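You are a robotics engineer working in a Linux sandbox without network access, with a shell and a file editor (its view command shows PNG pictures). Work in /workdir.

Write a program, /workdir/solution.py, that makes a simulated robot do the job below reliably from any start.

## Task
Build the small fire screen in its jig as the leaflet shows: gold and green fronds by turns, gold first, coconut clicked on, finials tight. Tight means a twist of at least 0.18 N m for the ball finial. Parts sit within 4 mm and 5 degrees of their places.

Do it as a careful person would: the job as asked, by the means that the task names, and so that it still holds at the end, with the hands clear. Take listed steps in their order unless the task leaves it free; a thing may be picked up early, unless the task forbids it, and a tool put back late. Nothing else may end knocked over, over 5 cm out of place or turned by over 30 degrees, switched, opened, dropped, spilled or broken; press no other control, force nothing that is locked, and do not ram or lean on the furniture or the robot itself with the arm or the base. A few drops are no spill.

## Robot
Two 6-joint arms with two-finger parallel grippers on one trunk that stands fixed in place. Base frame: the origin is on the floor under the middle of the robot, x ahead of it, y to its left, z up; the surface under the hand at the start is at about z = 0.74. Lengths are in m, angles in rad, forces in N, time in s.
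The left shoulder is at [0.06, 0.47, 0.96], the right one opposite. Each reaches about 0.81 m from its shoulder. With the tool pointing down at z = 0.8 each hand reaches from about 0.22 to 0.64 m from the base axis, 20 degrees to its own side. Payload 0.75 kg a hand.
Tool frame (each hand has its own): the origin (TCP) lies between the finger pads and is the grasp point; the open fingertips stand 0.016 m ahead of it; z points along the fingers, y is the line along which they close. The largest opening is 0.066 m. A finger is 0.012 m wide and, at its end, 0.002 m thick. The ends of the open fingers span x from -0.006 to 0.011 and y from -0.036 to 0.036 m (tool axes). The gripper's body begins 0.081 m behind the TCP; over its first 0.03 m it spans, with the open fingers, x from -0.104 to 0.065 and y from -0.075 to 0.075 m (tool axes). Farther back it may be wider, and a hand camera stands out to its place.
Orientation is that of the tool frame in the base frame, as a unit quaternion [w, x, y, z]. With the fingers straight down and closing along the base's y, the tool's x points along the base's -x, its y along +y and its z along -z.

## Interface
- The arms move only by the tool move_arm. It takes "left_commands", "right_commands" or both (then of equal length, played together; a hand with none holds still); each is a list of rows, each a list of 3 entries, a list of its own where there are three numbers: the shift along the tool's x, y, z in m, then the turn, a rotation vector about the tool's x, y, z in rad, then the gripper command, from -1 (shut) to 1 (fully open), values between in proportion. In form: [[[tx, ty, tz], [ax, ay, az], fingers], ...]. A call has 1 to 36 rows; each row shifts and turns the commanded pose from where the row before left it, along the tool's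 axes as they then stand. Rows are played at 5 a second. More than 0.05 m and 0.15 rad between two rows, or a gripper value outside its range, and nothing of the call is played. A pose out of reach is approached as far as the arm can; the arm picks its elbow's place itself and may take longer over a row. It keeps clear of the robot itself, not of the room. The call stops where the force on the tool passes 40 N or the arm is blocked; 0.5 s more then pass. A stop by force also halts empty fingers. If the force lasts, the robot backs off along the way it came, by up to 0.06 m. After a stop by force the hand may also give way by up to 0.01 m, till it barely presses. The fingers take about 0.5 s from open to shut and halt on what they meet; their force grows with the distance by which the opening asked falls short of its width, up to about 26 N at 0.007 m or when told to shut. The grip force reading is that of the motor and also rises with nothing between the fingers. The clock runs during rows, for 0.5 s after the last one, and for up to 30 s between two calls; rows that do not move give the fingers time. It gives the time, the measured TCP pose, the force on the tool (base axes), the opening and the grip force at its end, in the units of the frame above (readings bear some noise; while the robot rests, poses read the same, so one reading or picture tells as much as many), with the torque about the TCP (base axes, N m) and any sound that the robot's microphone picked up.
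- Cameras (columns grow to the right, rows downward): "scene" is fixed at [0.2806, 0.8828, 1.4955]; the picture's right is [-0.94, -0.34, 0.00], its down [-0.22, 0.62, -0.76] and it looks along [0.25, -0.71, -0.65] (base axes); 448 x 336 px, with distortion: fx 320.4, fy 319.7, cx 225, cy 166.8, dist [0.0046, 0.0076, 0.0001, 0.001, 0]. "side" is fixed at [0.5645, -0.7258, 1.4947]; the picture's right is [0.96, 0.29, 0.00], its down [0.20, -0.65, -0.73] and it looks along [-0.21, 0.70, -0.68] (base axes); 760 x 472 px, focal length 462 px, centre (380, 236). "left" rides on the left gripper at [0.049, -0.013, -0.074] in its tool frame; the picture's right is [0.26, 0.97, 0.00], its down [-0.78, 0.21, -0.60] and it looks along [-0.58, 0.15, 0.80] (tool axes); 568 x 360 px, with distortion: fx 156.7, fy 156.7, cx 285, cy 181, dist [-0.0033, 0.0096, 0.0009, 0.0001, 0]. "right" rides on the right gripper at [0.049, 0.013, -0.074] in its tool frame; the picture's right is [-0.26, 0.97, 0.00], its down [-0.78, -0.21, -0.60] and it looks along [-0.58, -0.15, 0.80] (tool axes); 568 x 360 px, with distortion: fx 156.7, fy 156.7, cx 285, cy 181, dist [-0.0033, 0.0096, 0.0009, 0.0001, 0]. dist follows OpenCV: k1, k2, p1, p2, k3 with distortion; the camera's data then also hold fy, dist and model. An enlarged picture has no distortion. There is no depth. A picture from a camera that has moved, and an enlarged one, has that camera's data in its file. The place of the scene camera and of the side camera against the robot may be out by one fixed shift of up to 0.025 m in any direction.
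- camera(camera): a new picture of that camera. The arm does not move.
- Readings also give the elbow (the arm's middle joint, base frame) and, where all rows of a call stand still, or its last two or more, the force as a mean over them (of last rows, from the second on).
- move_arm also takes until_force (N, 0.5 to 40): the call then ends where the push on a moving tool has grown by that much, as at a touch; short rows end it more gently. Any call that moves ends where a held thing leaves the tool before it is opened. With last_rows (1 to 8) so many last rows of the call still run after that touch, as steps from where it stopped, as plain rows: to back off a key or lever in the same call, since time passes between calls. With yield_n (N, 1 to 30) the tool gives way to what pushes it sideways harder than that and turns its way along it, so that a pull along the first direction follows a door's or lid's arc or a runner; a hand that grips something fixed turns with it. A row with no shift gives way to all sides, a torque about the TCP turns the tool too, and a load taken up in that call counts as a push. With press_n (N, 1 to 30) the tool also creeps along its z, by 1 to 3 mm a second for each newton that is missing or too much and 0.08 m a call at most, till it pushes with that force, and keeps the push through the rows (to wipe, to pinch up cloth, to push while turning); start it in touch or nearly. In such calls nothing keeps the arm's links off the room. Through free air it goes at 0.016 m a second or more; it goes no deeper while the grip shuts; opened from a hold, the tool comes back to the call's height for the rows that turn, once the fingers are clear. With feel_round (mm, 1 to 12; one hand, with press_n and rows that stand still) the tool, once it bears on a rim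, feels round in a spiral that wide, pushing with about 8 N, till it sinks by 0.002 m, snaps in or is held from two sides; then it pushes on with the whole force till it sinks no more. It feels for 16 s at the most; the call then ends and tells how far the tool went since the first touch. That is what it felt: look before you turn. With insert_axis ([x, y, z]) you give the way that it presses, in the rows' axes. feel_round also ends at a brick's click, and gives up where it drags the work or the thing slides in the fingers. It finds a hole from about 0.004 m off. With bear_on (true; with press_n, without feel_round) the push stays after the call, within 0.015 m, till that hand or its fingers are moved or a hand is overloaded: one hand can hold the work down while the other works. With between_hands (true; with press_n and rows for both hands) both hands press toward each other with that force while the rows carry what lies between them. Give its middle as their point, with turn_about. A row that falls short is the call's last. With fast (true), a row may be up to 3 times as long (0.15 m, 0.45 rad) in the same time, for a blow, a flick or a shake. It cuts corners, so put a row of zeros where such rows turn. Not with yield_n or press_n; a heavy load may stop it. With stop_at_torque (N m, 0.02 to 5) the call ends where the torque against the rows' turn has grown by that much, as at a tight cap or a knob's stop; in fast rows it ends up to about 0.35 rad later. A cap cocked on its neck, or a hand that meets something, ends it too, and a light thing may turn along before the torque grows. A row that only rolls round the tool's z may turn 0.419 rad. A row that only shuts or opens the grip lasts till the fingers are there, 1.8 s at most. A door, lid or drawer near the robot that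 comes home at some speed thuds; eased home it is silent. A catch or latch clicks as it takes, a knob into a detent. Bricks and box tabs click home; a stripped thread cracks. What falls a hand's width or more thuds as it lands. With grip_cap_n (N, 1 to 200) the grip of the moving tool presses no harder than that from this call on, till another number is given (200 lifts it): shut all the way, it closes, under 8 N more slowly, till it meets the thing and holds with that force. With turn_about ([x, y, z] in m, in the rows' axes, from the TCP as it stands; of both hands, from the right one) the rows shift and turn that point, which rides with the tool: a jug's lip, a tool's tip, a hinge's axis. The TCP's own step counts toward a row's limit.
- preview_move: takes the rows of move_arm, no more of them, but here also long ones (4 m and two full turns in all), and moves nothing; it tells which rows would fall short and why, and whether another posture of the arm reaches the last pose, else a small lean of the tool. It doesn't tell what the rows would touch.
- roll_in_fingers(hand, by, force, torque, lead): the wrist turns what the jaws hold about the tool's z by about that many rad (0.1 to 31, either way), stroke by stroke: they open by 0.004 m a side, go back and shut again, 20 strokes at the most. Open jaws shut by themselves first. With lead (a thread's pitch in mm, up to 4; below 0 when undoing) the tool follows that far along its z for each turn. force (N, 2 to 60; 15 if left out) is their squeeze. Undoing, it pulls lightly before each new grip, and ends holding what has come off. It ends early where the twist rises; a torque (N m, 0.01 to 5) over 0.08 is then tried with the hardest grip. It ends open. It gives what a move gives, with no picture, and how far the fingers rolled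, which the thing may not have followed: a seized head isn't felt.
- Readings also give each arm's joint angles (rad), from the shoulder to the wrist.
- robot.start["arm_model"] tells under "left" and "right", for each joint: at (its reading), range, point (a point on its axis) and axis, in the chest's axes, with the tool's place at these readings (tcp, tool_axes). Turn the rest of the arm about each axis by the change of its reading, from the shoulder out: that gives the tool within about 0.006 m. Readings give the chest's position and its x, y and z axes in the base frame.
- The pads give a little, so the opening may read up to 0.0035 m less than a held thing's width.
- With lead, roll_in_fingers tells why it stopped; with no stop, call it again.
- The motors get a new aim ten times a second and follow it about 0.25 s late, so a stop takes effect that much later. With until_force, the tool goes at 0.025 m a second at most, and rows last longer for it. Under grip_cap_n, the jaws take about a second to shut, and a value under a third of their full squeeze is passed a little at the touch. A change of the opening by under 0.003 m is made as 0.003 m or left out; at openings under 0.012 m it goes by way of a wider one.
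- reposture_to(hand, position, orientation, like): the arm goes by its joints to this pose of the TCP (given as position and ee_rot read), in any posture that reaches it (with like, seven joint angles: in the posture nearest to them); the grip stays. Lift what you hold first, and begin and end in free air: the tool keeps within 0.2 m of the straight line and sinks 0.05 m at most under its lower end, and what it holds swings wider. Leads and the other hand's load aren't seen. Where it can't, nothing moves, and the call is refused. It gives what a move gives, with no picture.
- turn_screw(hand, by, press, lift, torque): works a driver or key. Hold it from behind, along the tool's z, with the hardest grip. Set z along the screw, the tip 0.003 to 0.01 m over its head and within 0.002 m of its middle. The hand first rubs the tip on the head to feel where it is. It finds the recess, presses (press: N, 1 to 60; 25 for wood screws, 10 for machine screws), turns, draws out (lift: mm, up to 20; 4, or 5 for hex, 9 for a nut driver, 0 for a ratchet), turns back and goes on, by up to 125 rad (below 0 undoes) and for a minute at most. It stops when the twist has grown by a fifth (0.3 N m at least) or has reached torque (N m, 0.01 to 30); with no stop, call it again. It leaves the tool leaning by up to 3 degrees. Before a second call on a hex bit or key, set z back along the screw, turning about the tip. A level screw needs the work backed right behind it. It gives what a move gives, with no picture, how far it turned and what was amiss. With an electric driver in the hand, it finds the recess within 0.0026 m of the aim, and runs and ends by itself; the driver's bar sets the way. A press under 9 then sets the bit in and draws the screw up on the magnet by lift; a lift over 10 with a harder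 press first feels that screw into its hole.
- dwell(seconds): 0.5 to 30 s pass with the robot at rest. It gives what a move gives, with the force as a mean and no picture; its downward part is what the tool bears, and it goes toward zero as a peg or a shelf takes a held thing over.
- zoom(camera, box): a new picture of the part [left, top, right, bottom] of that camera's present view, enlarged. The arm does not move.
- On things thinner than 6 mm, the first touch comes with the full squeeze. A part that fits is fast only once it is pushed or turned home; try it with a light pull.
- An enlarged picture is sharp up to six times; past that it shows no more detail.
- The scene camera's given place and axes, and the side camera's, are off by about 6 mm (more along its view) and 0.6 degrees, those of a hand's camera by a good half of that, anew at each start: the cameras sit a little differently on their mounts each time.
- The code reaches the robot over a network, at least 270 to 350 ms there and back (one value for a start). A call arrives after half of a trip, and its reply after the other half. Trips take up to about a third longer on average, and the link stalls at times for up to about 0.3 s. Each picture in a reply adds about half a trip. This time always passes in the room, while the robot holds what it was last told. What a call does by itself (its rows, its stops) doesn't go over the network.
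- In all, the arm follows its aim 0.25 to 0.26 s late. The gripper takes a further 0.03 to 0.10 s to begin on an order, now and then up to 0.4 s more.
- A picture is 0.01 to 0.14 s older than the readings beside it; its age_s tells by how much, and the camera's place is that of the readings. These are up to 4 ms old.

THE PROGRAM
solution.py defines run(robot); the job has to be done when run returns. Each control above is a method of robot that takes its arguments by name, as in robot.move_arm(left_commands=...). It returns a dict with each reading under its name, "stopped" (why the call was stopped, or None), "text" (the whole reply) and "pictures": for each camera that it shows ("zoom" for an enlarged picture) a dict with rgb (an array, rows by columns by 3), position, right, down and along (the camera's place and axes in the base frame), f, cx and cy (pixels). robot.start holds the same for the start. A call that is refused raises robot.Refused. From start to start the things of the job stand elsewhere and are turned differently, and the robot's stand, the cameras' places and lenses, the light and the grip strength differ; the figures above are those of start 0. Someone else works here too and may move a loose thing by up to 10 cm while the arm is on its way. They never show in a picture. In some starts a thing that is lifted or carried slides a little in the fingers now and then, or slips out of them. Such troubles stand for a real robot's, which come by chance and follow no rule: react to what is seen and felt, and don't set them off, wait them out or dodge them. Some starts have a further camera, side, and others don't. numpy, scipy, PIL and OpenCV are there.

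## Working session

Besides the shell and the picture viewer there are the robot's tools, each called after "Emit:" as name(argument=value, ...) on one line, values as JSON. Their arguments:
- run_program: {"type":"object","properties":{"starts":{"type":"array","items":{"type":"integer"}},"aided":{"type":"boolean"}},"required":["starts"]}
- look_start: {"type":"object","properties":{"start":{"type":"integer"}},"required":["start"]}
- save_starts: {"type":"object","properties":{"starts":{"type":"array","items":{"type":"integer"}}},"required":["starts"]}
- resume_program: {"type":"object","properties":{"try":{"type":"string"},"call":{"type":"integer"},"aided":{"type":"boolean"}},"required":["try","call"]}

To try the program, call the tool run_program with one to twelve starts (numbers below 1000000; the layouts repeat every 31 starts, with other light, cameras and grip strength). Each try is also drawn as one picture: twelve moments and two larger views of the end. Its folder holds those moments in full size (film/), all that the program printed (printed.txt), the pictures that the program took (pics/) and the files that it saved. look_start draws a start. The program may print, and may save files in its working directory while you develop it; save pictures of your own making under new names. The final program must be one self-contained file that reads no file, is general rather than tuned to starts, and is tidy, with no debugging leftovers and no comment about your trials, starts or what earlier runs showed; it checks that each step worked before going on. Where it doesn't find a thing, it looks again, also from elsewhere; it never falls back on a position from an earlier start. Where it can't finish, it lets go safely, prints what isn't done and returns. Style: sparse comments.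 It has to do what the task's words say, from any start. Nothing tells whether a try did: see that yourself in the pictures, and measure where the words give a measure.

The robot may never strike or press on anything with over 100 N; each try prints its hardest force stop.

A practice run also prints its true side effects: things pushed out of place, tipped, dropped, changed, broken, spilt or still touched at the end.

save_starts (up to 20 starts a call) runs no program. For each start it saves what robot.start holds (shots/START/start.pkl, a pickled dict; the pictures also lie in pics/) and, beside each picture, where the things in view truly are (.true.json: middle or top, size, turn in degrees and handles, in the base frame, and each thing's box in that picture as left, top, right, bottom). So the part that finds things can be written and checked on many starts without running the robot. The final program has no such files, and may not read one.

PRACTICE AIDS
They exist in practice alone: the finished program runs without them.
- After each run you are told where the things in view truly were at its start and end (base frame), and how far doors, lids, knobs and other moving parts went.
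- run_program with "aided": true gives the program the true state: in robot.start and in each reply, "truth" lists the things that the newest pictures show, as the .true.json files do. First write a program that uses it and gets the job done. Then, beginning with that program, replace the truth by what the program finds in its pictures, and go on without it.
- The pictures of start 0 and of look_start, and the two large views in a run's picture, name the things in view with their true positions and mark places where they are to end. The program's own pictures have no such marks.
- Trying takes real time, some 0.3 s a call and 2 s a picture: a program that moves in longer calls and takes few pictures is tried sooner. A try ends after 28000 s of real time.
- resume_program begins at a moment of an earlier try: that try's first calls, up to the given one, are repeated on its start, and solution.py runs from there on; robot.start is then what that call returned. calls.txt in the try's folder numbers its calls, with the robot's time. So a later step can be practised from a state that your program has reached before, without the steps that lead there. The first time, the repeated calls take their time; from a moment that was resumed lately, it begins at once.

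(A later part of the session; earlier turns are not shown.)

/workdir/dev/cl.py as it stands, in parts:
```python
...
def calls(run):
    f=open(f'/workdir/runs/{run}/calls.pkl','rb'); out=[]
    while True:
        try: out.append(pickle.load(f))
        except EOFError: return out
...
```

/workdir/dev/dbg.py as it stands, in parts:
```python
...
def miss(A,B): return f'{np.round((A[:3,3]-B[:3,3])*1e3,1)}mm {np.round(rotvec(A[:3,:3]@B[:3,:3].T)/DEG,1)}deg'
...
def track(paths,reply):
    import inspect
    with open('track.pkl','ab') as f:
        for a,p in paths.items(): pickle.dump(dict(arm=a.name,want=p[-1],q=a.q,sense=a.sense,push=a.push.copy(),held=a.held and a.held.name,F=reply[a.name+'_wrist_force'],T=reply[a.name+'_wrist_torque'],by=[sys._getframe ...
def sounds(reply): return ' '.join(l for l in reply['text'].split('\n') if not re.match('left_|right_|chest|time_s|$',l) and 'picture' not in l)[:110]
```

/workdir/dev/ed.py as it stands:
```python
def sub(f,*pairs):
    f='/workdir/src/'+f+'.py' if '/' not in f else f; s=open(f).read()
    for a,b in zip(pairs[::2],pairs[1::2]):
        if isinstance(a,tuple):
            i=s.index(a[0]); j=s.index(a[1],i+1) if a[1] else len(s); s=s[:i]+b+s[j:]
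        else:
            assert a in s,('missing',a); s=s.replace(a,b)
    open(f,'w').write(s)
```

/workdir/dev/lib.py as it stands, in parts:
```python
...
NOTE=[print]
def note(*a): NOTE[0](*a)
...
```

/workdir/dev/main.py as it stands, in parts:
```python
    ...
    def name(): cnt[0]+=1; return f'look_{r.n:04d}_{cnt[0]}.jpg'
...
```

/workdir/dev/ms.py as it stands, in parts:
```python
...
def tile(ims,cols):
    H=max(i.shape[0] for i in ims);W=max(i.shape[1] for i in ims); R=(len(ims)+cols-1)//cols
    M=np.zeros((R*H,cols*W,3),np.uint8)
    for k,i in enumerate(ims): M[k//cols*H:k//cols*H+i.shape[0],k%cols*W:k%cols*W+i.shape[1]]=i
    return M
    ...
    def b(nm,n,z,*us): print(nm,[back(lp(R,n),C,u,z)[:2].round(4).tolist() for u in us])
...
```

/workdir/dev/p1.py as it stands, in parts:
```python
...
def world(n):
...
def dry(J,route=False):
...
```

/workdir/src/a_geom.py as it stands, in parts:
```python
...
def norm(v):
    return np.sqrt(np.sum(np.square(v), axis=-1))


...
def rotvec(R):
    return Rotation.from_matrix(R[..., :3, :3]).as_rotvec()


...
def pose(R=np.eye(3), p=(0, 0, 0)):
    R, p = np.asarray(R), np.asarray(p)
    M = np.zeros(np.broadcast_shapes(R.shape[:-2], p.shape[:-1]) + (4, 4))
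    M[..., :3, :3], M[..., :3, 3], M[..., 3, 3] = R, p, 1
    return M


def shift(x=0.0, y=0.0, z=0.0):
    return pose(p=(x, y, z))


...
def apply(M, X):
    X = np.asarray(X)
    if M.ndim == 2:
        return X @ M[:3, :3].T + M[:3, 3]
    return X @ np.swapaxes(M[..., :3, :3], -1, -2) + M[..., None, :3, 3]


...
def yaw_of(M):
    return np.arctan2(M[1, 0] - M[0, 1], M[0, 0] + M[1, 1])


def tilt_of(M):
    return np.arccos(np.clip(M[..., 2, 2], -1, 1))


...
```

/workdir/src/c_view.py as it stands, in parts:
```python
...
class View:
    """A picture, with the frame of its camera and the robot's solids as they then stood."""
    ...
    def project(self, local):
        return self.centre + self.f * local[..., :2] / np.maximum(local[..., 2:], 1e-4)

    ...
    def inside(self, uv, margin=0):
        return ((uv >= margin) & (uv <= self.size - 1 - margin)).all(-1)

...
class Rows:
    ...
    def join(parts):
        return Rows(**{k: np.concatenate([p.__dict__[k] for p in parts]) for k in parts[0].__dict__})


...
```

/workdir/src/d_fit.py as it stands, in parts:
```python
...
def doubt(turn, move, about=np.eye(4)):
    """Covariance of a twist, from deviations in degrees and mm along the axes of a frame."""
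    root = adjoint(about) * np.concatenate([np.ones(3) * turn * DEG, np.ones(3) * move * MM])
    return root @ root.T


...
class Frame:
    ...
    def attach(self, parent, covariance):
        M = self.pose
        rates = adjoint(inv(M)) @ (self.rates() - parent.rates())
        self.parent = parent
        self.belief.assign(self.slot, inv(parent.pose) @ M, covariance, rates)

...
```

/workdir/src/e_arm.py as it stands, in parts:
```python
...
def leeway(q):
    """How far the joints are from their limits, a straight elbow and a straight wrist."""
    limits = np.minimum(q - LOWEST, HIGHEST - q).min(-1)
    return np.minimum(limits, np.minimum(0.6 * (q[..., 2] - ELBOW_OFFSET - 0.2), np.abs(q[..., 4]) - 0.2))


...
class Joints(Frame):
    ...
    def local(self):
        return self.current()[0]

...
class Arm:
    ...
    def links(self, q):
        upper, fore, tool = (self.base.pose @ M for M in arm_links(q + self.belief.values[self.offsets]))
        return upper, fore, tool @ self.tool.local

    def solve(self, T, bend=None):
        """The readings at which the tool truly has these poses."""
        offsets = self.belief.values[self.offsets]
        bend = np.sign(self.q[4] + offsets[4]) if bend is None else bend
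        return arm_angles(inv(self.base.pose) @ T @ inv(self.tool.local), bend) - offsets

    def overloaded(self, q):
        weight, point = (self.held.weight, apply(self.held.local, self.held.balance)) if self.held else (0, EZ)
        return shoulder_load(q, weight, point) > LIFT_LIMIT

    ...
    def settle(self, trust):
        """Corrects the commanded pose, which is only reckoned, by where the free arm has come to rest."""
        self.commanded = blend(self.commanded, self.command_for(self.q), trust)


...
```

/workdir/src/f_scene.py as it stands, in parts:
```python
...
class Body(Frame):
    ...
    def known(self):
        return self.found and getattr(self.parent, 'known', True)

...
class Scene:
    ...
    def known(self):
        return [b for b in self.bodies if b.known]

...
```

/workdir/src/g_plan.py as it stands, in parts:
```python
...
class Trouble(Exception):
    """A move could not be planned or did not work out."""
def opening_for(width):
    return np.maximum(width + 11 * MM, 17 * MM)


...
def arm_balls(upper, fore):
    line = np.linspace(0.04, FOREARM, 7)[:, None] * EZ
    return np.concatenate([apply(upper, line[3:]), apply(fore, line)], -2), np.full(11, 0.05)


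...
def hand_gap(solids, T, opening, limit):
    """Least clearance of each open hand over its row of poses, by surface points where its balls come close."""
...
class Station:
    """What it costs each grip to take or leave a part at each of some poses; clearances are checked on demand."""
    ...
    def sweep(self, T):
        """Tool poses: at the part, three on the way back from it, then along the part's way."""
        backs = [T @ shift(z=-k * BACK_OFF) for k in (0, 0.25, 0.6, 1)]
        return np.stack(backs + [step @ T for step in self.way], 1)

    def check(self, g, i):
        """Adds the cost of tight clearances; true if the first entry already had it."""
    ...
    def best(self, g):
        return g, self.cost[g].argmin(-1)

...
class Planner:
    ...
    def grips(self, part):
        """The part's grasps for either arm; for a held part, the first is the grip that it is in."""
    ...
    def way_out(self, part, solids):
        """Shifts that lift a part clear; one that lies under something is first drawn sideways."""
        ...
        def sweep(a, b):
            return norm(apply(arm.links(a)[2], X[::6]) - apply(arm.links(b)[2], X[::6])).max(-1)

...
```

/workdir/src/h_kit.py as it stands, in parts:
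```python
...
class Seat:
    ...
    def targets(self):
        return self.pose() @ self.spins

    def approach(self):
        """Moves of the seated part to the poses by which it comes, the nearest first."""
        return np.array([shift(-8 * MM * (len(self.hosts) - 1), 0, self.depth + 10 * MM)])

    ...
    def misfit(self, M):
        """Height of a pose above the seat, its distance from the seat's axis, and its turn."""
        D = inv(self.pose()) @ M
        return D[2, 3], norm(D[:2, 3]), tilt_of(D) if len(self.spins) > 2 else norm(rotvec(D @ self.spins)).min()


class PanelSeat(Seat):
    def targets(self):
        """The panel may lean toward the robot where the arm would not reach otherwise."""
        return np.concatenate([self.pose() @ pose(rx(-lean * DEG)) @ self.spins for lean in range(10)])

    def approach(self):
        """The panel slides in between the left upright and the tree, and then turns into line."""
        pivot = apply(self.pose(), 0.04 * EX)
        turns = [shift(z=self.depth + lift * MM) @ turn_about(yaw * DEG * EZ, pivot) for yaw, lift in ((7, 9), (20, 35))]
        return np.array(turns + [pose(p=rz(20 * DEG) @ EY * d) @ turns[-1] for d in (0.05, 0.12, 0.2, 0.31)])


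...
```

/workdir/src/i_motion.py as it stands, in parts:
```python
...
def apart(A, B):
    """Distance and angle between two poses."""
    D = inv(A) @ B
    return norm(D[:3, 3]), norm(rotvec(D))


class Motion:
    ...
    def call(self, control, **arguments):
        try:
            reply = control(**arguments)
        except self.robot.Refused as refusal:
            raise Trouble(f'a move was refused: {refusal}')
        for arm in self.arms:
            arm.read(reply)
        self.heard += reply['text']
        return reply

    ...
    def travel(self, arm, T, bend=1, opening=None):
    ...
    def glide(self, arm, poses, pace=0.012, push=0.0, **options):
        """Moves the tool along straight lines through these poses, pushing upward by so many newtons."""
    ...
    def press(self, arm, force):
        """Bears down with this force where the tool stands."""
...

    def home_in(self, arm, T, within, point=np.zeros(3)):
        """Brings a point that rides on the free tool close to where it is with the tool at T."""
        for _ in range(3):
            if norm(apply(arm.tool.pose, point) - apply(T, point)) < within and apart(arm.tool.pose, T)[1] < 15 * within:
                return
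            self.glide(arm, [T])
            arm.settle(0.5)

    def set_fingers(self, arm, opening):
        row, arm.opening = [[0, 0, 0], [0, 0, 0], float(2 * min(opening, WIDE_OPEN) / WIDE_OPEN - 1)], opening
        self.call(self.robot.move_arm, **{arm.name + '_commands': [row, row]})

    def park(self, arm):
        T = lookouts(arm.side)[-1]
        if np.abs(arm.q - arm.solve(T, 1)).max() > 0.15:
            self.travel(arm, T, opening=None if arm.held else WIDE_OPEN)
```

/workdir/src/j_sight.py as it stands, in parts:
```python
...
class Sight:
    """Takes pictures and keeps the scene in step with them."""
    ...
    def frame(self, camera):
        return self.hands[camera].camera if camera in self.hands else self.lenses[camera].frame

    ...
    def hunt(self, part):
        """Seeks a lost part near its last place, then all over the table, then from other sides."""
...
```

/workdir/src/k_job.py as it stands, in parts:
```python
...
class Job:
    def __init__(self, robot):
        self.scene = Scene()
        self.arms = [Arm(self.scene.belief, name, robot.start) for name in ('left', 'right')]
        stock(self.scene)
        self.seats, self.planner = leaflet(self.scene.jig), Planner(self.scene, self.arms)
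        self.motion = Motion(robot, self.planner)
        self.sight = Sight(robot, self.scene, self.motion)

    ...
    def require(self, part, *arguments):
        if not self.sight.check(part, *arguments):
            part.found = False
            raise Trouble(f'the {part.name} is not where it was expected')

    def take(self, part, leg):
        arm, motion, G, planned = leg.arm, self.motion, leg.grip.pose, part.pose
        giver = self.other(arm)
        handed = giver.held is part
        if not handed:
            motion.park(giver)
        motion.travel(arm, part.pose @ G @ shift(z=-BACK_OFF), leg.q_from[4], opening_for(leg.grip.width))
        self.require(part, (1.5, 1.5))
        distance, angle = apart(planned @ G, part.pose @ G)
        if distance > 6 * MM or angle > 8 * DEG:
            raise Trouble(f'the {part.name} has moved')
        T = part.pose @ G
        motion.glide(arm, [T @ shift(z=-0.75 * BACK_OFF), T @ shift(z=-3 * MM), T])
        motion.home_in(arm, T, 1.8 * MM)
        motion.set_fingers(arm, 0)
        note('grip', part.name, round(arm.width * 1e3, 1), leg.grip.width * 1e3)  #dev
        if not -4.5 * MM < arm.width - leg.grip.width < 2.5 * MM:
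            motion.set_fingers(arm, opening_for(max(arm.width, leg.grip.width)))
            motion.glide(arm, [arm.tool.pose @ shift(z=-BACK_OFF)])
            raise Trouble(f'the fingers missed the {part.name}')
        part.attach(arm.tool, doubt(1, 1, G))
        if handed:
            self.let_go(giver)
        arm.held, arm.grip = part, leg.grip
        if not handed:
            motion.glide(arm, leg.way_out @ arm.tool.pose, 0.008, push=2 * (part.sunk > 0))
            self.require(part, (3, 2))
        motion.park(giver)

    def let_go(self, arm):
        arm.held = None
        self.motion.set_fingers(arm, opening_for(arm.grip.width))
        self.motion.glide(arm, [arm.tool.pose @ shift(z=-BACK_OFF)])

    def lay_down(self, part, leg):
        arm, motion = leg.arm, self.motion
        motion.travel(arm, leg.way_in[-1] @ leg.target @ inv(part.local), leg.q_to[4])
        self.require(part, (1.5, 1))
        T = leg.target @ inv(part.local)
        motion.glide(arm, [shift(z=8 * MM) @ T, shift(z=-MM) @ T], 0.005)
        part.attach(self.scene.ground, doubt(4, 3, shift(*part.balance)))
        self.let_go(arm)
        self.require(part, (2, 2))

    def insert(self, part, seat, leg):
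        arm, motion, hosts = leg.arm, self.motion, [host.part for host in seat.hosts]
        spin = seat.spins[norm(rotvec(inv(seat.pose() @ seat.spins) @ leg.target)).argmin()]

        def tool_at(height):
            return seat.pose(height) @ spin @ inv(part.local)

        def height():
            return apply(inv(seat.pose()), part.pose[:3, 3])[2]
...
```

```bash
cd /workdir/src; sed -i "s/^def sounds.*/def sounds(reply): return ' '.join(l for l in reply['text'].split('\\\\n') if not re.match('left|right|chest|time_s|stops so|\$',l) and 'picture' not in l)[:110]/" ../dev/dbg.py; tail -1 ../dev/dbg.py
cat > k_fitting.py <<'E'
# ---------------------------------------------------------------- fitting

HOVER = 3 * MM
LEANS = np.arange(-4, 10.1, 0.25) * DEG


class Fitting:
    """Slides the part that an arm holds into its seat."""

    def __init__(self, job, seat, leg):
        self.job, self.motion, self.seat, self.arm, self.part = job, job.motion, seat, leg.arm, leg.arm.held
        self.hosts, self.bend = [host.part for host in seat.hosts], np.sign(leg.q_to[4])
        self.spin = seat.spins[norm(rotvec(inv(seat.pose() @ seat.spins) @ leg.target)).argmin()]

    @property
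    def height(self):
        return self.seat.misfit(self.part.pose)[0]

    def tool_for(self, M):
        """The tool pose that gives the part this pose, leaning no more than reach and an overloaded shoulder demand."""
        arm = self.arm
        T = pose(ry(-LEANS) @ M[:3, :3], M[:3, 3]) @ self.spin @ inv(self.part.local)
        q = arm.solve(T, self.bend)
        reserve = 1.5 * DEG * arm.overloaded(q[LEANS == 0]) * np.clip(self.seat.misfit(M)[0] / self.seat.depth, 0, 1)
        rise = arm.overloaded(arm.q) * np.maximum(arm.q[1] - q[:, 1], 0)
        k = np.argmin(np.abs(LEANS - reserve) + 3 * rise + 3 * np.maximum(0.02 - leeway(q), 0))
        if LEANS[k]: note('    lean', round(LEANS[k] / DEG, 2), arm.overloaded(q[k]), q[k])  #dev
        return T[k]

    def tool_at(self, height):
        return self.tool_for(self.seat.pose(height))

    def look(self, slack, count=2, around=()):
        self.job.require(self.part, slack, count, self.hosts, around)

    def seated(self, within):
        height, aside, turn = self.seat.misfit(self.part.pose)
        note('  misfit', np.array([height / MM, aside / MM, turn / DEG]), miss(self.part.pose, self.seat.pose() @ self.spin))  #dev
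        return height < within and aside < 3.5 * MM and turn < 11 * DEG

    def run(self):
        seat, moves = self.seat, self.seat.approach()
        self.motion.travel(self.arm, self.tool_for(moves[-1] @ seat.pose()), self.bend)
        for stretch in [moves[2:-1], moves[:2]] if len(moves) > 1 else [moves[:0]]:
            self.look((1.5, 1), 3, [seat.pose() @ self.spin])
            if len(stretch):
                self.motion.glide(self.arm, [self.tool_for(move @ seat.pose()) for move in stretch[::-1]])
                self.arm.settle(0.35)
        for _ in range(3):
            self.hover()
            if self.enter():
                return self.finish()
            for height in np.arange(self.height, seat.depth + HOVER, 7 * MM):
                self.motion.glide(self.arm, [self.tool_at(height + 7 * MM)], 0.005, push=3)
        raise Trouble(f'the {self.part.name} does not go in')

    def hover(self):
        arm, seat = self.arm, self.seat
        self.motion.glide(arm, [self.tool_at(seat.depth + k * HOVER) for k in (2, 1)])
        arm.settle(0.5)
        self.look((0.5, 0.3), 2, [seat.pose(seat.depth - 0.01) @ self.spin])
        self.motion.home_in(arm, lambda: self.tool_at(seat.depth + HOVER), self.part.local[:3, 3])

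    def shake(self, force):
        keyed, M = len(self.seat.spins) == len(self.hosts) == 1, self.seat.pose(self.height - MM)
        shakes = [pose(rz(3 * DEG * np.sin(1.5 * a) * keyed), 1.5 * MM * rz(a) @ EX) for a in np.linspace(0, 4 * np.pi, 13)]
        self.motion.glide(self.arm, M @ np.array(shakes + [np.eye(4)]) @ inv(M) @ self.tool_for(M), 0.005, push=-force)

    def enter(self):
        arm, depth, stalls = self.arm, self.seat.depth, 0
        for _ in range(14):
            before = self.height
            sunk = max(depth - before, 0)
            if stalls:
                self.shake(2 + 3 * stalls)
            else:
                self.motion.glide(arm, [self.tool_at(max(depth - 1.5 * sunk - 5 * MM, 0))], 0.005, push=-3 * (sunk > 2 * MM))
            note('  level', stalls, round(self.height * 1e3, 1))  #dev
            stalls = stalls + 1 if before - self.height < min(3 * MM, 0.5 * before) else 0
            if self.height < MM + 2 * MM * stalls or stalls > 1:
                self.motion.glide(arm, [self.tool_at(self.height)])
                self.look((1.5, 1))
                if self.seated(1.5 * MM + 0.7 * MM * stalls):
                    return True
                if stalls > 2 or self.height < 0:
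                    break
        return False

    def release(self):
        self.part.attach(self.hosts[0], doubt(1, 0.7))
        self.part.sunk, self.part.wobble = self.seat.depth, doubt(0.3, 0.15)

    def finish(self):
        self.release()
        self.job.let_go(self.arm)
        self.look((1, 0.7))
        if not self.seated(3.5 * MM):
            raise Trouble(f'the {self.part.name} does not sit in its place')


class Clicking(Fitting):
    def enter(self):
        self.motion.heard = ''
        self.motion.glide(self.arm, [self.tool_at(self.seat.depth - 4 * MM)], 0.005)
        self.shake(3)
        for force in (8, 14, 20, 26, 31):
            if 'click' not in self.motion.heard:
                self.motion.press(self.arm, force)
        self.motion.press(self.arm, 0)
        self.look((2, 1))
        return self.seated(2.5 * MM) and 'click' in self.motion.heard


class Screwing(Fitting):
    def arc(self, T):
        """The turns about the seat's axis that the hand can make from this pose, in clockwise order."""
        arm, M, turns = self.arm, self.seat.pose(), pose(rz(np.arange(150, -151, -6) * DEG))
        poses = M @ turns @ inv(M) @ T
        q, solids = arm.solve(poses, self.bend), self.job.planner.solids(self.part)
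        clear = hand_gap(solids, poses[:, None], np.full(len(q), opening_for(arm.grip.width)), 0.01)
        clear = np.minimum(clear, gap(solids, *arm_balls(*arm.links(q)[:2]), 0.01))
        good = (leeway(q) > 0.05) & (clear > 4 * MM) & (np.abs(np.gradient(q, axis=0)).max(1) < 0.4)
        here = len(q) // 2
        good[here] = True
        stretch = np.cumsum(~good)
        return turns[good & (stretch == stretch[here])]

    def hover(self):
        arm, M, T = self.arm, self.seat.pose(), self.tool_at(self.seat.depth + 3 * HOVER)
        turns = [turn for turn in self.arc(T)[::-1] if yaw_of(turn) >= 0]
        self.motion.glide(arm, M @ turns @ inv(M) @ T)
        self.spin = turns[-1] @ self.spin
        super().hover()

    def enter(self):
        arm, motion, part, seat = self.arm, self.motion, self.part, self.seat
        motion.glide(arm, [self.tool_at(seat.depth - 3 * MM)], 0.005)
        self.shake(3)
        self.look((1.5, 1))
        self.seated(0)
        for stroke in range(24):
            M, T = seat.pose(), self.tool_at(self.height)
            turns = self.arc(T)
            turns = turns[[yaw_of(turn) <= 0 for turn in turns]]
            reply = motion.glide(arm, M @ turns @ inv(M) @ T, push=-2, stop_at_torque=0.35)
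            note('stroke', stroke, len(turns) * 6, round(arm.width * 1e3, 1))  #dev
            grip = part.local
            self.release()
            arm.held = None
            opened = motion.set_fingers(arm, opening_for(arm.grip.width))
            note('  opened', np.array(opened[arm.name + '_wrist_torque']))  #dev
            motion.glide(arm, M @ turns[[yaw_of(turn) >= yaw_of(inv(M) @ arm.tool.pose @ inv(T) @ M) - 0.03 for turn in turns]][::-1] @ inv(M) @ T)
            self.look((1, 1))
            self.seated(0)
            motion.home_in(arm, lambda: pose(seat.pose()[:3, :3], apply(part.pose, arm.grip.point)) @ self.spin @ shift(*-arm.grip.point) @ inv(grip))
            motion.set_fingers(arm, 0)
            part.put(part.parent, inv(part.parent.pose) @ pose((seat.pose() @ self.spin)[:3, :3], part.pose[:3, 3]), doubt(1, 0.5))
            part.attach(arm.tool, doubt(1, 0.5))
            arm.held = part
            self.stops = getattr(self, 'stops', 0) + bool(reply['stopped'])
            if self.stops > 2:
                break
        return True


FITTINGS = {'coconut': Clicking, 'finial': Screwing}
E
git mv k_job.py l_job.py 2>/dev/null || mv k_job.py l_job.py
cat > /tmp/e.py <<'E'
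from ed import sub
sub('i_motion',('    def home_in','    def set_fingers'),'''    def home_in(self, arm, goal, point=np.zeros(3)):
        """Brings a point that rides on the free tool close to where it is with the tool at goal()."""
        for _ in range(3):
            T = goal()
            if norm(apply(arm.tool.pose, point) - apply(T, point)) < 1.8 * MM and apart(arm.tool.pose, T)[1] < 1.5 * DEG:
                return
            self.glide(arm, [T])
            arm.settle(0.5)

''',"        self.call(self.robot.move_arm, **{arm.name + '_commands': [row, row]})","        return self.call(self.robot.move_arm, **{arm.name + '_commands': [row, row]})",
'''        self.heard += reply['text']
''','''            if arm.held and arm.width < max(1.5 * MM, arm.grip.width - 0.018):
                arm.held.attach(self.planner.scene.ground, 0)
                arm.held.found, arm.held, reply['stopped'] = False, None, f'the {arm.held.name} slipped out'
        self.heard += reply['text']
''')
sub('l_job','motion.home_in(arm, T, 1.8 * MM)','motion.home_in(arm, lambda: T)',
'''        self.require(part, (2, 2))
''','''        part.laying_cost += 3
        self.require(part, (2, 2))
''',
('    def insert(',''),'''    def plan(self, seat, shun):
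        """The part that is easiest to bring to a seat, and the legs of its way."""
        used = [s.part for s in self.seats]
        parts = [b for b in self.scene.bodies if b.name == seat.name and b not in used]
        parts = [arm.held for arm in self.arms if arm.held in parts] or parts
        for part in parts:
            if not part.known:
                self.regain(part)
        plans = [(*self.planner.legs(part, seat, shun), part) for part in parts]
        _, legs, part = min(plans, key=lambda plan: plan[0])
        if not legs:
            raise Trouble(f'no grip brings the {seat.name} to its place')
        return part, legs

    def regain(self, part):
        holder = next((arm for arm in self.arms if arm.held is part), None)
        if holder or isinstance(part.parent, Body):
            for arm in self.arms:
                self.motion.park(arm)
            part.found = True
            part.found = part.known and self.sight.check(part, (3, 2), 3)
        if not part.found and holder:
            raise Trouble(f'the {part.name} is not seen in the fingers')
        if not part.found:
            self.sight.hunt(part)

    def carry(self, part, seat, legs):
        for leg in legs:
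            if leg.arm.held is not part:
                self.take(part, leg)
            if leg.kind == 'lay down':
                return self.lay_down(part, leg)
            if leg.kind == 'hand over':
                self.motion.travel(leg.arm, leg.target @ inv(part.local), leg.q_to[4])
        FITTINGS.get(seat.name, Fitting)(self, seat, legs[-1]).run()
        seat.part = part

    def clear_jig(self):
        """Lays the trunk aside if feet and rail would cover it."""
        named = {b.name: b for b in self.scene.bodies}
        trunk, seat = named['trunk'], self.seats[3]
        coming = [(named[s.name].shape, s.pose(), 0) for s in self.seats[:3]]
        if not trunk.known:
            self.regain(trunk)
        clear = gap(coming, apply(trunk.pose, trunk.dots)[None], 0, 0.06)[0]
        held = any(arm.held for arm in self.arms)
        if not held and (clear > 0.05 or clear > 8 * MM and self.planner.legs(trunk, seat, (), coming)[0] < 14):
            return True
        legs = self.planner.legs(trunk, seat, self.shun, coming, aside=True)[1]
        if legs:
            self.carry(trunk, seat, legs)
        return False

    def fill(self, seat):
        part, legs = self.plan(seat, self.shun)
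        self.carry(part, seat, legs)
        return seat.part is not None

    def persist(self, step, *arguments, tries=9):
        """Repeats a step till it is done."""
        self.shun = []
        for _ in range(tries):
            try:
                if step(*arguments):
                    return True
            except Trouble as trouble:
                note('TROUBLE', trouble)  #dev
                print(trouble)
        return False
''',
'''            raise Trouble(f'the fingers missed''','''            self.shun.append(G)
            raise Trouble(f'the fingers missed''',
"        self.sight = Sight(robot, self.scene, self.motion)","        self.sight, self.shun = Sight(robot, self.scene, self.motion), []")
sub('/workdir/dev/p1.py',('def dry',''),'''def dry(J,only=None):
    out=[]; S=J.scene; cost=[0]; legs0=J.planner.legs
    def legs(*a,**k): r=legs0(*a,**k); r[1] and setattr(r[1][0],'total',r[0]); return r
    J.planner.legs=legs
    def carry(part,seat,legs):
        txt.append(f'{legs[0].total:.0f}'+''.join(l.arm.name[0].upper()+{'fit':'','lay down':'_','hand over':'>'}[l.kind] for l in legs))
        if legs[0].kind=='lay down': part.put(S.ground,legs[0].target,doubt(.1,.1)); part.laying_cost+=3; return
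        if seat.name=='panel': txt[-1]+=f'lean{tilt_of(legs[-1].target)/DEG:.0f}'
        h=seat.hosts[0].part; part.put(h,inv(h.pose)@seat.pose(),doubt(.1,.1)); seat.part=part
    def regain(p): raise Trouble('?')
    J.carry=carry; J.regain=regain
    import builtins,lib; lib.print=lambda e:txt.append('?' if str(e)=='?' else 'X')
    for k,seat in enumerate([None]+J.seats):
        txt=[]; t=time.time(); name=seat.name if seat else 'clear'
        if not only or any(o in name for o in only): J.persist(J.fill,seat,tries=3) if seat else J.persist(J.clear_jig,tries=3)
        txt=','.join(txt)
        (len(txt)>2 or txt[:1]>'5') and out.append(''.join(w[:2] for w in name.split()[:2])+':'+txt+(f'({time.time()-t:.0f}s)' if time.time()-t>8 else ''))
        if seat and not seat.part:
            part=[b for b in S.bodies if b.name==seat.name and b not in[s.part for s in J.seats]][0]
            h=seat.hosts[0].part; part.put(h,inv(h.pose)@seat.pose(),doubt(.1,.1)); part.found=True; seat.part=part
    return ' '.join(out)
if __name__=='__main__':
  ns=[a for a in sys.argv[1:] if a.isdigit()]
  for n in ns:
    J=world(n); NOTE[0]=print if len(ns)==1 else lambda *a:0; t=time.time()
    print(n,J.scene.jig.pose[:2,3],dry(J,[a for a in sys.argv[1:] if not a.isdigit()]),round(time.time()-t),flush=True)
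''')
E
PYTHONPATH=../dev python /tmp/e.py; cd ../dev; (python p1.py 31 32 33 34 35 36 > /tmp/o1 2>&1 & python p1.py 37 38 39 40 41 42 >/tmp/o2 2>&1; wait; cat /tmp/o1 /tmp/o2)
```

```text
def sounds(reply): return ' '.join(l for l in reply['text'].split('\n') if not re.match('left|right|chest|time_s|stops so|$',l) and 'picture' not in l)[:110]
31 [0.54 0.12] fo:14R>L tr:11L>R argr:10R>L co:63R_R,66R_R,69R_R(35s) up:7R>L pa:4Llean0 57
32 [0.59 0.02] fo:10R>L sora:14L tr:9L>R argo:10L>R rigo:10L>R upgo:11L>R co:63R_R,66R_R,69R_R(30s) up:7R>L pa:47Llean9(9s) plra:34L fi:46R_L,5L 61
33 [0.54 0.01] fo:11R>L sora:6L tr:9L>R upgo:10L>R up:7R>L pa:22Llean2 plra:23L fi:44R_L,2L 29
34 [0.53 0.1 ] fo:9R>L tr:8L>R co:?,?,? up:7R>L pa:5Llean0 21
35 [0.59 0.05] cl:33L_L fo:11R>L sora:6L tr:9L>R drgr:46R_R,3R argr:10R>L rigo:6L rigr:6R upgo:11L>R co:?,?,? up:7R>L pa:27Llean5 plra:13L 22
36 [0.54 0.11] fo:33R_R,10R>L(8s) fo:16L>R tr:X,X,X upgo:6L co:?,?,? up:7R>L pa:4Llean0 28
37 [0.54 0.12] cl:27L_L fo:18R>L tr:8L>R co:?,?,? up:7R>L pa:3Llean0 21
38 [0.54 0.16] cl:8L_L fo:10R>L argr:10R>L co:44R_L,3L(11s) up:7R>L pa:2Llean0 30
39 [0.54 0.11] cl:31L_L fo:11R>L fo:X,X,X tr:10L>R argr:10R>L co:49R_L,8L(11s) up:7R>L pa:4Llean0 38
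40 [0.54 0.22] cl:12L_L fo:13R>L drgr:47R_R,3R argr:10R>L co:?,?,? up:7R>L pa:2Llean0 20
41 [0.58 0.11] fo:17R>L fo:33R_R,8R tr:X,X,X argr:11R>L rigo:X,X,X co:?,?,? up:7R>L pa:14Llean2 plra:10L 34
42 [0.54 0.11] fo:11R>L tr:8L>R argr:10R>L co:63R_R,49R_L,4L(22s) up:7R>L pa:3Llean0 43
```

```bash
cd /workdir/src; cat > /tmp/e.py <<'E'
from ed import sub
sub('h_kit',"22, AROUND, (6,), 0)]","22, AROUND, (6, 11), 0)]")
sub('f_scene',"2 if name in ('foot', 'trunk') else 40","2 if stands or name in ('foot', 'trunk') else 40")
E
PYTHONPATH=../dev python /tmp/e.py; cd ../dev; cat > p4.py <<'E'
"why is a plan dear: p4.py world seat-index"
from p1 import *
import lib
def prep(n,k):
    J=world(n); S=J.scene
    for seat in J.seats[:k]:
        part=[b for b in S.bodies if b.name==seat.name and b not in[s.part for s in J.seats]][0]
        h=seat.hosts[0].part; part.put(h,inv(h.pose)@seat.pose(),doubt(.1,.1)); part.found=True; seat.part=part
    return J
def report(J,st,label,names,top=3):
    P=J.planner; G=st.grips
    for k in (0,1):
        tot=np.where(G.arm==k,st.cost.min(1)+G.cost,np.inf); n0=np.isfinite(tot).sum(); g=np.argsort(tot)[:min(n0,1500)]
        if n0>1500: g=np.random.permutation(np.flatnonzero(np.isfinite(tot)))[:1500]
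        if not n0: print(label,'LR'[k],'unreachable'); continue
        g,i=st.best(g); st.checked[g[0],i[0]]=False; st.check(g,i); c=st.cost[g,i]+G.cost[g]; o=np.argsort(c)[:top]
        print(label,'LR'[k],'reach',n0,'ok',np.isfinite(c).sum(),'/',len(g),end=' ')
        for j in o:
            if np.isfinite(c[j]): T=st.poses[i[j]]@G.pose[g[j]]; print(f'| {c[j]:.1f} at',np.round(G.point[g[j]]*1e3).astype(int),'z',T[:3,2],f'lee {leeway(st.q[g[j],i[j]]):.2f}',end=' ')
        if np.isfinite(c).sum()<5:
            T=st.sweep(st.poses[i]@G.pose[g])[:300]; print({nm:int((hand_gap([s],T,opening_for(G.width[g][:300]),.004)<=0).sum()) for s,nm in zip(st.solids,names) if (hand_gap([s],T,opening_for(G.width[g][:300]),.004)<=0).any()},end='')
        print()
if __name__=='__main__':
  for a in sys.argv[1:]:
    n,k=a.split(':'); k=int(k); J=prep(n,k); seat=J.seats[k]; P=J.planner
    for part in [b for b in J.scene.bodies if b.name==seat.name and b not in[s.part for s in J.seats]]:
        print('==',n,part.name,'mid',np.round(apply(inv(J.scene.jig.pose),part.middle)*1e3),'y',part.pose[:3,1],'z',part.pose[:3,2]); G=P.grips(part); sol=P.solids(part); names=[b.name for b in J.scene.known() if b is not part]+['room']
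        w=P.way_out(part,sol); report(J,Station(P,part,G,part.pose[None],w,sol),f'src{np.round(w[-1,:3,3]*1e3)}',names,2)
    report(J,Station(P,part,G,seat.targets(),seat.way(),sol),'goal',names,2)
E
python p4.py 31:12 32:12 36:3 41:3 39:0 35:5 41:8 33:16 33:15 | sed -E 's/ +/ /g;s/\[ /[/g'
```

```text
== 31 coconut mid [-233. -309. 13.] y [0. 1. 0.] z [0. 0. 1.]
src[0. 0. 30.] L reach 5 ok 0 / 5 {'rail rack': 3, 'plain rail': 3, 'finial': 5, 'room': 3}
src[0. 0. 30.] R reach 306 ok 176 / 306 | 0.6 at [0 0 15] z [-0.21 0. -0.98] lee 0.66 | 0.6 at [0 0 15] z [-0.41 0. -0.91] lee 0.60 
goal L reach 792 ok 72 / 792 | 3.8 at [0 0 15] z [0.95 0.01 -0.31] lee 0.63 | 3.8 at [0 0 15] z [0.95 0.01 -0.31] lee 0.63 
goal R reach 612 ok 0 / 612 {'drooping green frond': 18, 'arching green frond': 54, 'rising green frond': 144, 'upright green frond': 282}
== 32 coconut mid [-264. -375. 13.] y [0. 1. 0.] z [0. 0. 1.]
src[0. 0. 30.] L unreachable
src[0. 0. 30.] R reach 293 ok 206 / 293 | 0.6 at [0 0 15] z [-0.41 0. -0.91] lee 0.71 | 0.6 at [0 0 15] z [-0.21 0. -0.98] lee 0.59 
goal L reach 540 ok 54 / 540 | 3.6 at [0 0 15] z [0.89 -0.33 -0.31] lee 0.41 | 3.6 at [0 0 15] z [0.89 -0.33 -0.31] lee 0.41 
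goal R reach 684 ok 0 / 684 {'drooping green frond': 36, 'arching green frond': 90, 'rising green frond': 192, 'upright green frond': 282, 'trunk': 18}
== 36 trunk mid [-204. 385. 20.] y [0.31 0.03 -0.95] z [0.95 0.02 0.31]
src[0. 0. 70.] L reach 604 ok 0 / 604 {'gold rack': 236, 'arching gold frond': 3, 'rising gold frond': 38, 'upright gold frond': 89, 'panel rack': 244, 'panel': 181, 'room': 242}
src[0. 0. 70.] R unreachable
goal L reach 1045 ok 398 / 1045 | 0.5 at [0 17 60] z [0.1 -0.89 -0.44] lee 0.50 | 0.5 at [0 8 40] z [0.87 -0.18 -0.47] lee 0.49 
goal R reach 502 ok 276 / 502 | 0.6 at [0 17 60] z [0.43 0.43 -0.79] lee 0.39 | 0.6 at [0 17 60] z [0.16 0.68 -0.71] lee 0.40 
== 41 trunk mid [-18. 204. 9.] y [0.28 -0.42 0.86] z [0.96 0.13 -0.25]
src[0. 0. 70.] L reach 374 ok 0 / 374 {'rail rack': 74, 'jig': 194, 'socketed rail': 81, 'plain rail': 23, 'gold rack': 293, 'drooping gold frond': 46, 'arching gold frond': 115, 'rising gold frond': 12, 'upright gold frond': 79, 'foot': 134, 'room': 218}
src[0. 0. 70.] R unreachable
goal L reach 763 ok 336 / 763 | 0.6 at [0 8 40] z [0.87 -0.17 -0.47] lee 0.42 | 0.6 at [0 17 60] z [0.38 -0.88 -0.29] lee 0.47 
goal R reach 333 ok 211 / 333 | 0.7 at [0 8 40] z [0.43 0.52 -0.74] lee 0.32 | 0.7 at [0 8 40] z [0.66 0.34 -0.67] lee 0.32 
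== 39 foot mid [-198. -381. 17.] y [0.01 -0.25 -0.97] z [0.31 0.92 -0.23]
src[0. 0. 30.] L unreachable
src[0. 0. 30.] R reach 255 ok 3 / 255 | 7.3 at [0 0 70] z [-0.35 0.22 -0.91] lee 0.67 | 9.5 at [0 0 83] z [-0.13 -0.09 -0.99] lee 0.63 {'rail rack': 6, 'socketed rail': 3, 'plain rail': 3, 'green rack': 37, 'arching green frond': 1, 'rising green frond': 35, 'upright green frond': 68, 'foot rack': 109, 'upright': 16, 'finial': 36, 'coconut': 120, 'room': 162}
== 39 foot mid [-111. -561. 45.] y [0.41 -0.91 0. ] z [-0. 0. 1.]
src[0. 0. 30.] L unreachable
src[0. 0. 30.] R reach 1201 ok 847 / 1201 | 0.4 at [0 0 70] z [-0.48 0.34 -0.81] lee 0.58 | 0.4 at [0 0 70] z [-0.33 0.48 -0.81] lee 0.64 
goal L reach 1358 ok 746 / 1358 | 0.4 at [0 0 70] z [0.21 -0. -0.98] lee 0.61 | 0.4 at [0 0 70] z [0.21 -0. -0.98] lee 0.61 
goal R unreachable
== 35 drooping green frond mid [52. -262. 73.] y [0.05 1. 0.04] z [0. -0.04 1. ]
src[0. 0. 25.] L unreachable
src[0. 0. 25.] R reach 191 ok 4 / 191 | 0.8 at [0 0 4] z [0.32 0.52 -0.79] lee 0.34 | 1.0 at [0 0 4] z [0.27 0.45 -0.85] lee 0.25 {'green rack': 5, 'arching green frond': 10, 'foot rack': 22, 'upright': 154, 'room': 1}
goal L reach 161 ok 57 / 161 | 0.9 at [0 0 4] z [0.22 -0.89 -0.41] lee 0.46 | 0.9 at [0 0 4] z [0.23 -0.92 -0.31] lee 0.47 
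goal R reach 321 ok 225 / 321 | 0.9 at [0 0 4] z [0.25 0.88 -0.41] lee 0.44 | 0.9 at [0 0 4] z [0.26 0.91 -0.31] lee 0.43 
== 41 rising gold frond mid [81. 277. 26.] y [0.98 -0.21 -0.03] z [0.21 0.97 0.09]
src[0. 0. 30.] L reach 15 ok 0 / 15 {'gold rack': 15, 'upright gold frond': 13, 'panel': 1, 'room': 4}
src[0. 0. 30.] R unreachable
goal L reach 500 ok 253 / 500 | 1.0 at [0 0 4] z [0.18 -0.65 -0.74] lee 0.42 | 1.2 at [0 0 4] z [0.16 -0.57 -0.81] lee 0.34 
goal R reach 60 ok 3 / 60 | 2.7 at [0 0 4] z [-0.01 0.95 -0.31] lee 0.20 | 2.9 at [0 0 4] z [-0.01 0.91 -0.41] lee 0.14 {'rail rack': 3, 'jig': 1, 'socketed rail': 1, 'drooping green frond': 11, 'arching green frond': 57, 'upright green frond': 4, 'trunk': 1}
== 33 plain rail mid [-220. -15. 41.] y [-0.03 1. -0. ] z [-0.02 0. 1. ]
src[0. 0. 45.] L reach 2854 ok 565 / 1500 | 0.4 at [0 0 12] z [-0.14 -0.32 -0.94] lee 0.46 | 0.5 at [0 0 12] z [0.02 -0.31 -0.95] lee 0.51 
src[0. 0. 45.] R reach 2942 ok 609 / 1500 | 0.4 at [0 0 12] z [0.19 0.11 -0.98] lee 0.47 | 0.4 at [0 0 12] z [-0.16 0.3 -0.94] lee 0.45 
goal L reach 6320 ok 47 / 1500 | 9.5 at [0 -45 12] z [0.26 -0.67 -0.7 ] lee 0.39 | 9.8 at [0 -45 12] z [0.3 -0.5 -0.81] lee 0.28 
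goal R reach 5216 ok 0 / 1500 {'rail rack': 3, 'socketed rail': 8, 'green rack': 1, 'drooping green frond': 88, 'arching green frond': 141, 'rising green frond': 183, 'upright green frond': 292, 'drooping gold frond': 63, 'arching gold frond': 72, 'rising gold frond': 85, 'upright gold frond': 146, 'upright': 246, 'panel': 234, 'trunk': 92, 'coconut': 137}
== 33 panel mid [-71. 488. 118.] y [-0.25 0.97 -0.03] z [-0.01 0.03 1. ]
src[0. 0. 49.] L reach 1545 ok 887 / 1500 | 0.2 at [0 0 198] z [0.21 0.02 -0.98] lee 0.84 | 0.2 at [0 0 198] z [0.16 0.01 -0.99] lee 0.83 
src[0. 0. 49.] R unreachable
goal L reach 2076 ok 85 / 1500 | 11.9 at [20 0 198] z [0.11 -0.71 -0.7 ] lee 0.37 | 12.0 at [20 0 198] z [0.12 -0.67 -0.73] lee 0.34 
goal R unreachable
```

```bash
cd /workdir/dev; cat > q3.py <<'E'
from p1 import *
ims=[]
for n,name in((36,'trunk'),(41,'trunk'),(39,'foot'),(41,'rising gold frond')):
    J=world(n); b=[b for b in J.scene.bodies if b.name==name][0]
    for cam in('scene','side'):
        f=f'/workdir/runs/007_start{n}/pics/000_{cam}.png'
        if not os.path.exists(f): continue
        best=None
        for c in calls(f'007_start{n}'):
            if 'file' in c and c['kw']['camera']==cam:
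                p=dict(c['r']['pictures']['zoom']); p['rgb']=cv2.imread(c['file']); v=View(p,cam,0,0); uv=v.project(apply(inv(J.sight.frame(cam).pose),b.middle))
                if v.inside(uv,20) and (best is None or v.f>best[0].f): best=v,uv
        if best and (cam=='side')==(name=='foot'):
            v,uv=best; r=int(v.f*.14/norm(b.middle-J.sight.frame(cam).pose[:3,3])); ims.append(cv2.resize(cv2.getRectSubPix(v.rgb,(2*r,int(1.5*r)),tuple(uv)),(400,300),interpolation=cv2.INTER_CUBIC))
cv2.imwrite('/workdir/v/a.png',tile(ims,4))
E
python q3.py
```

```text
(no output)
```

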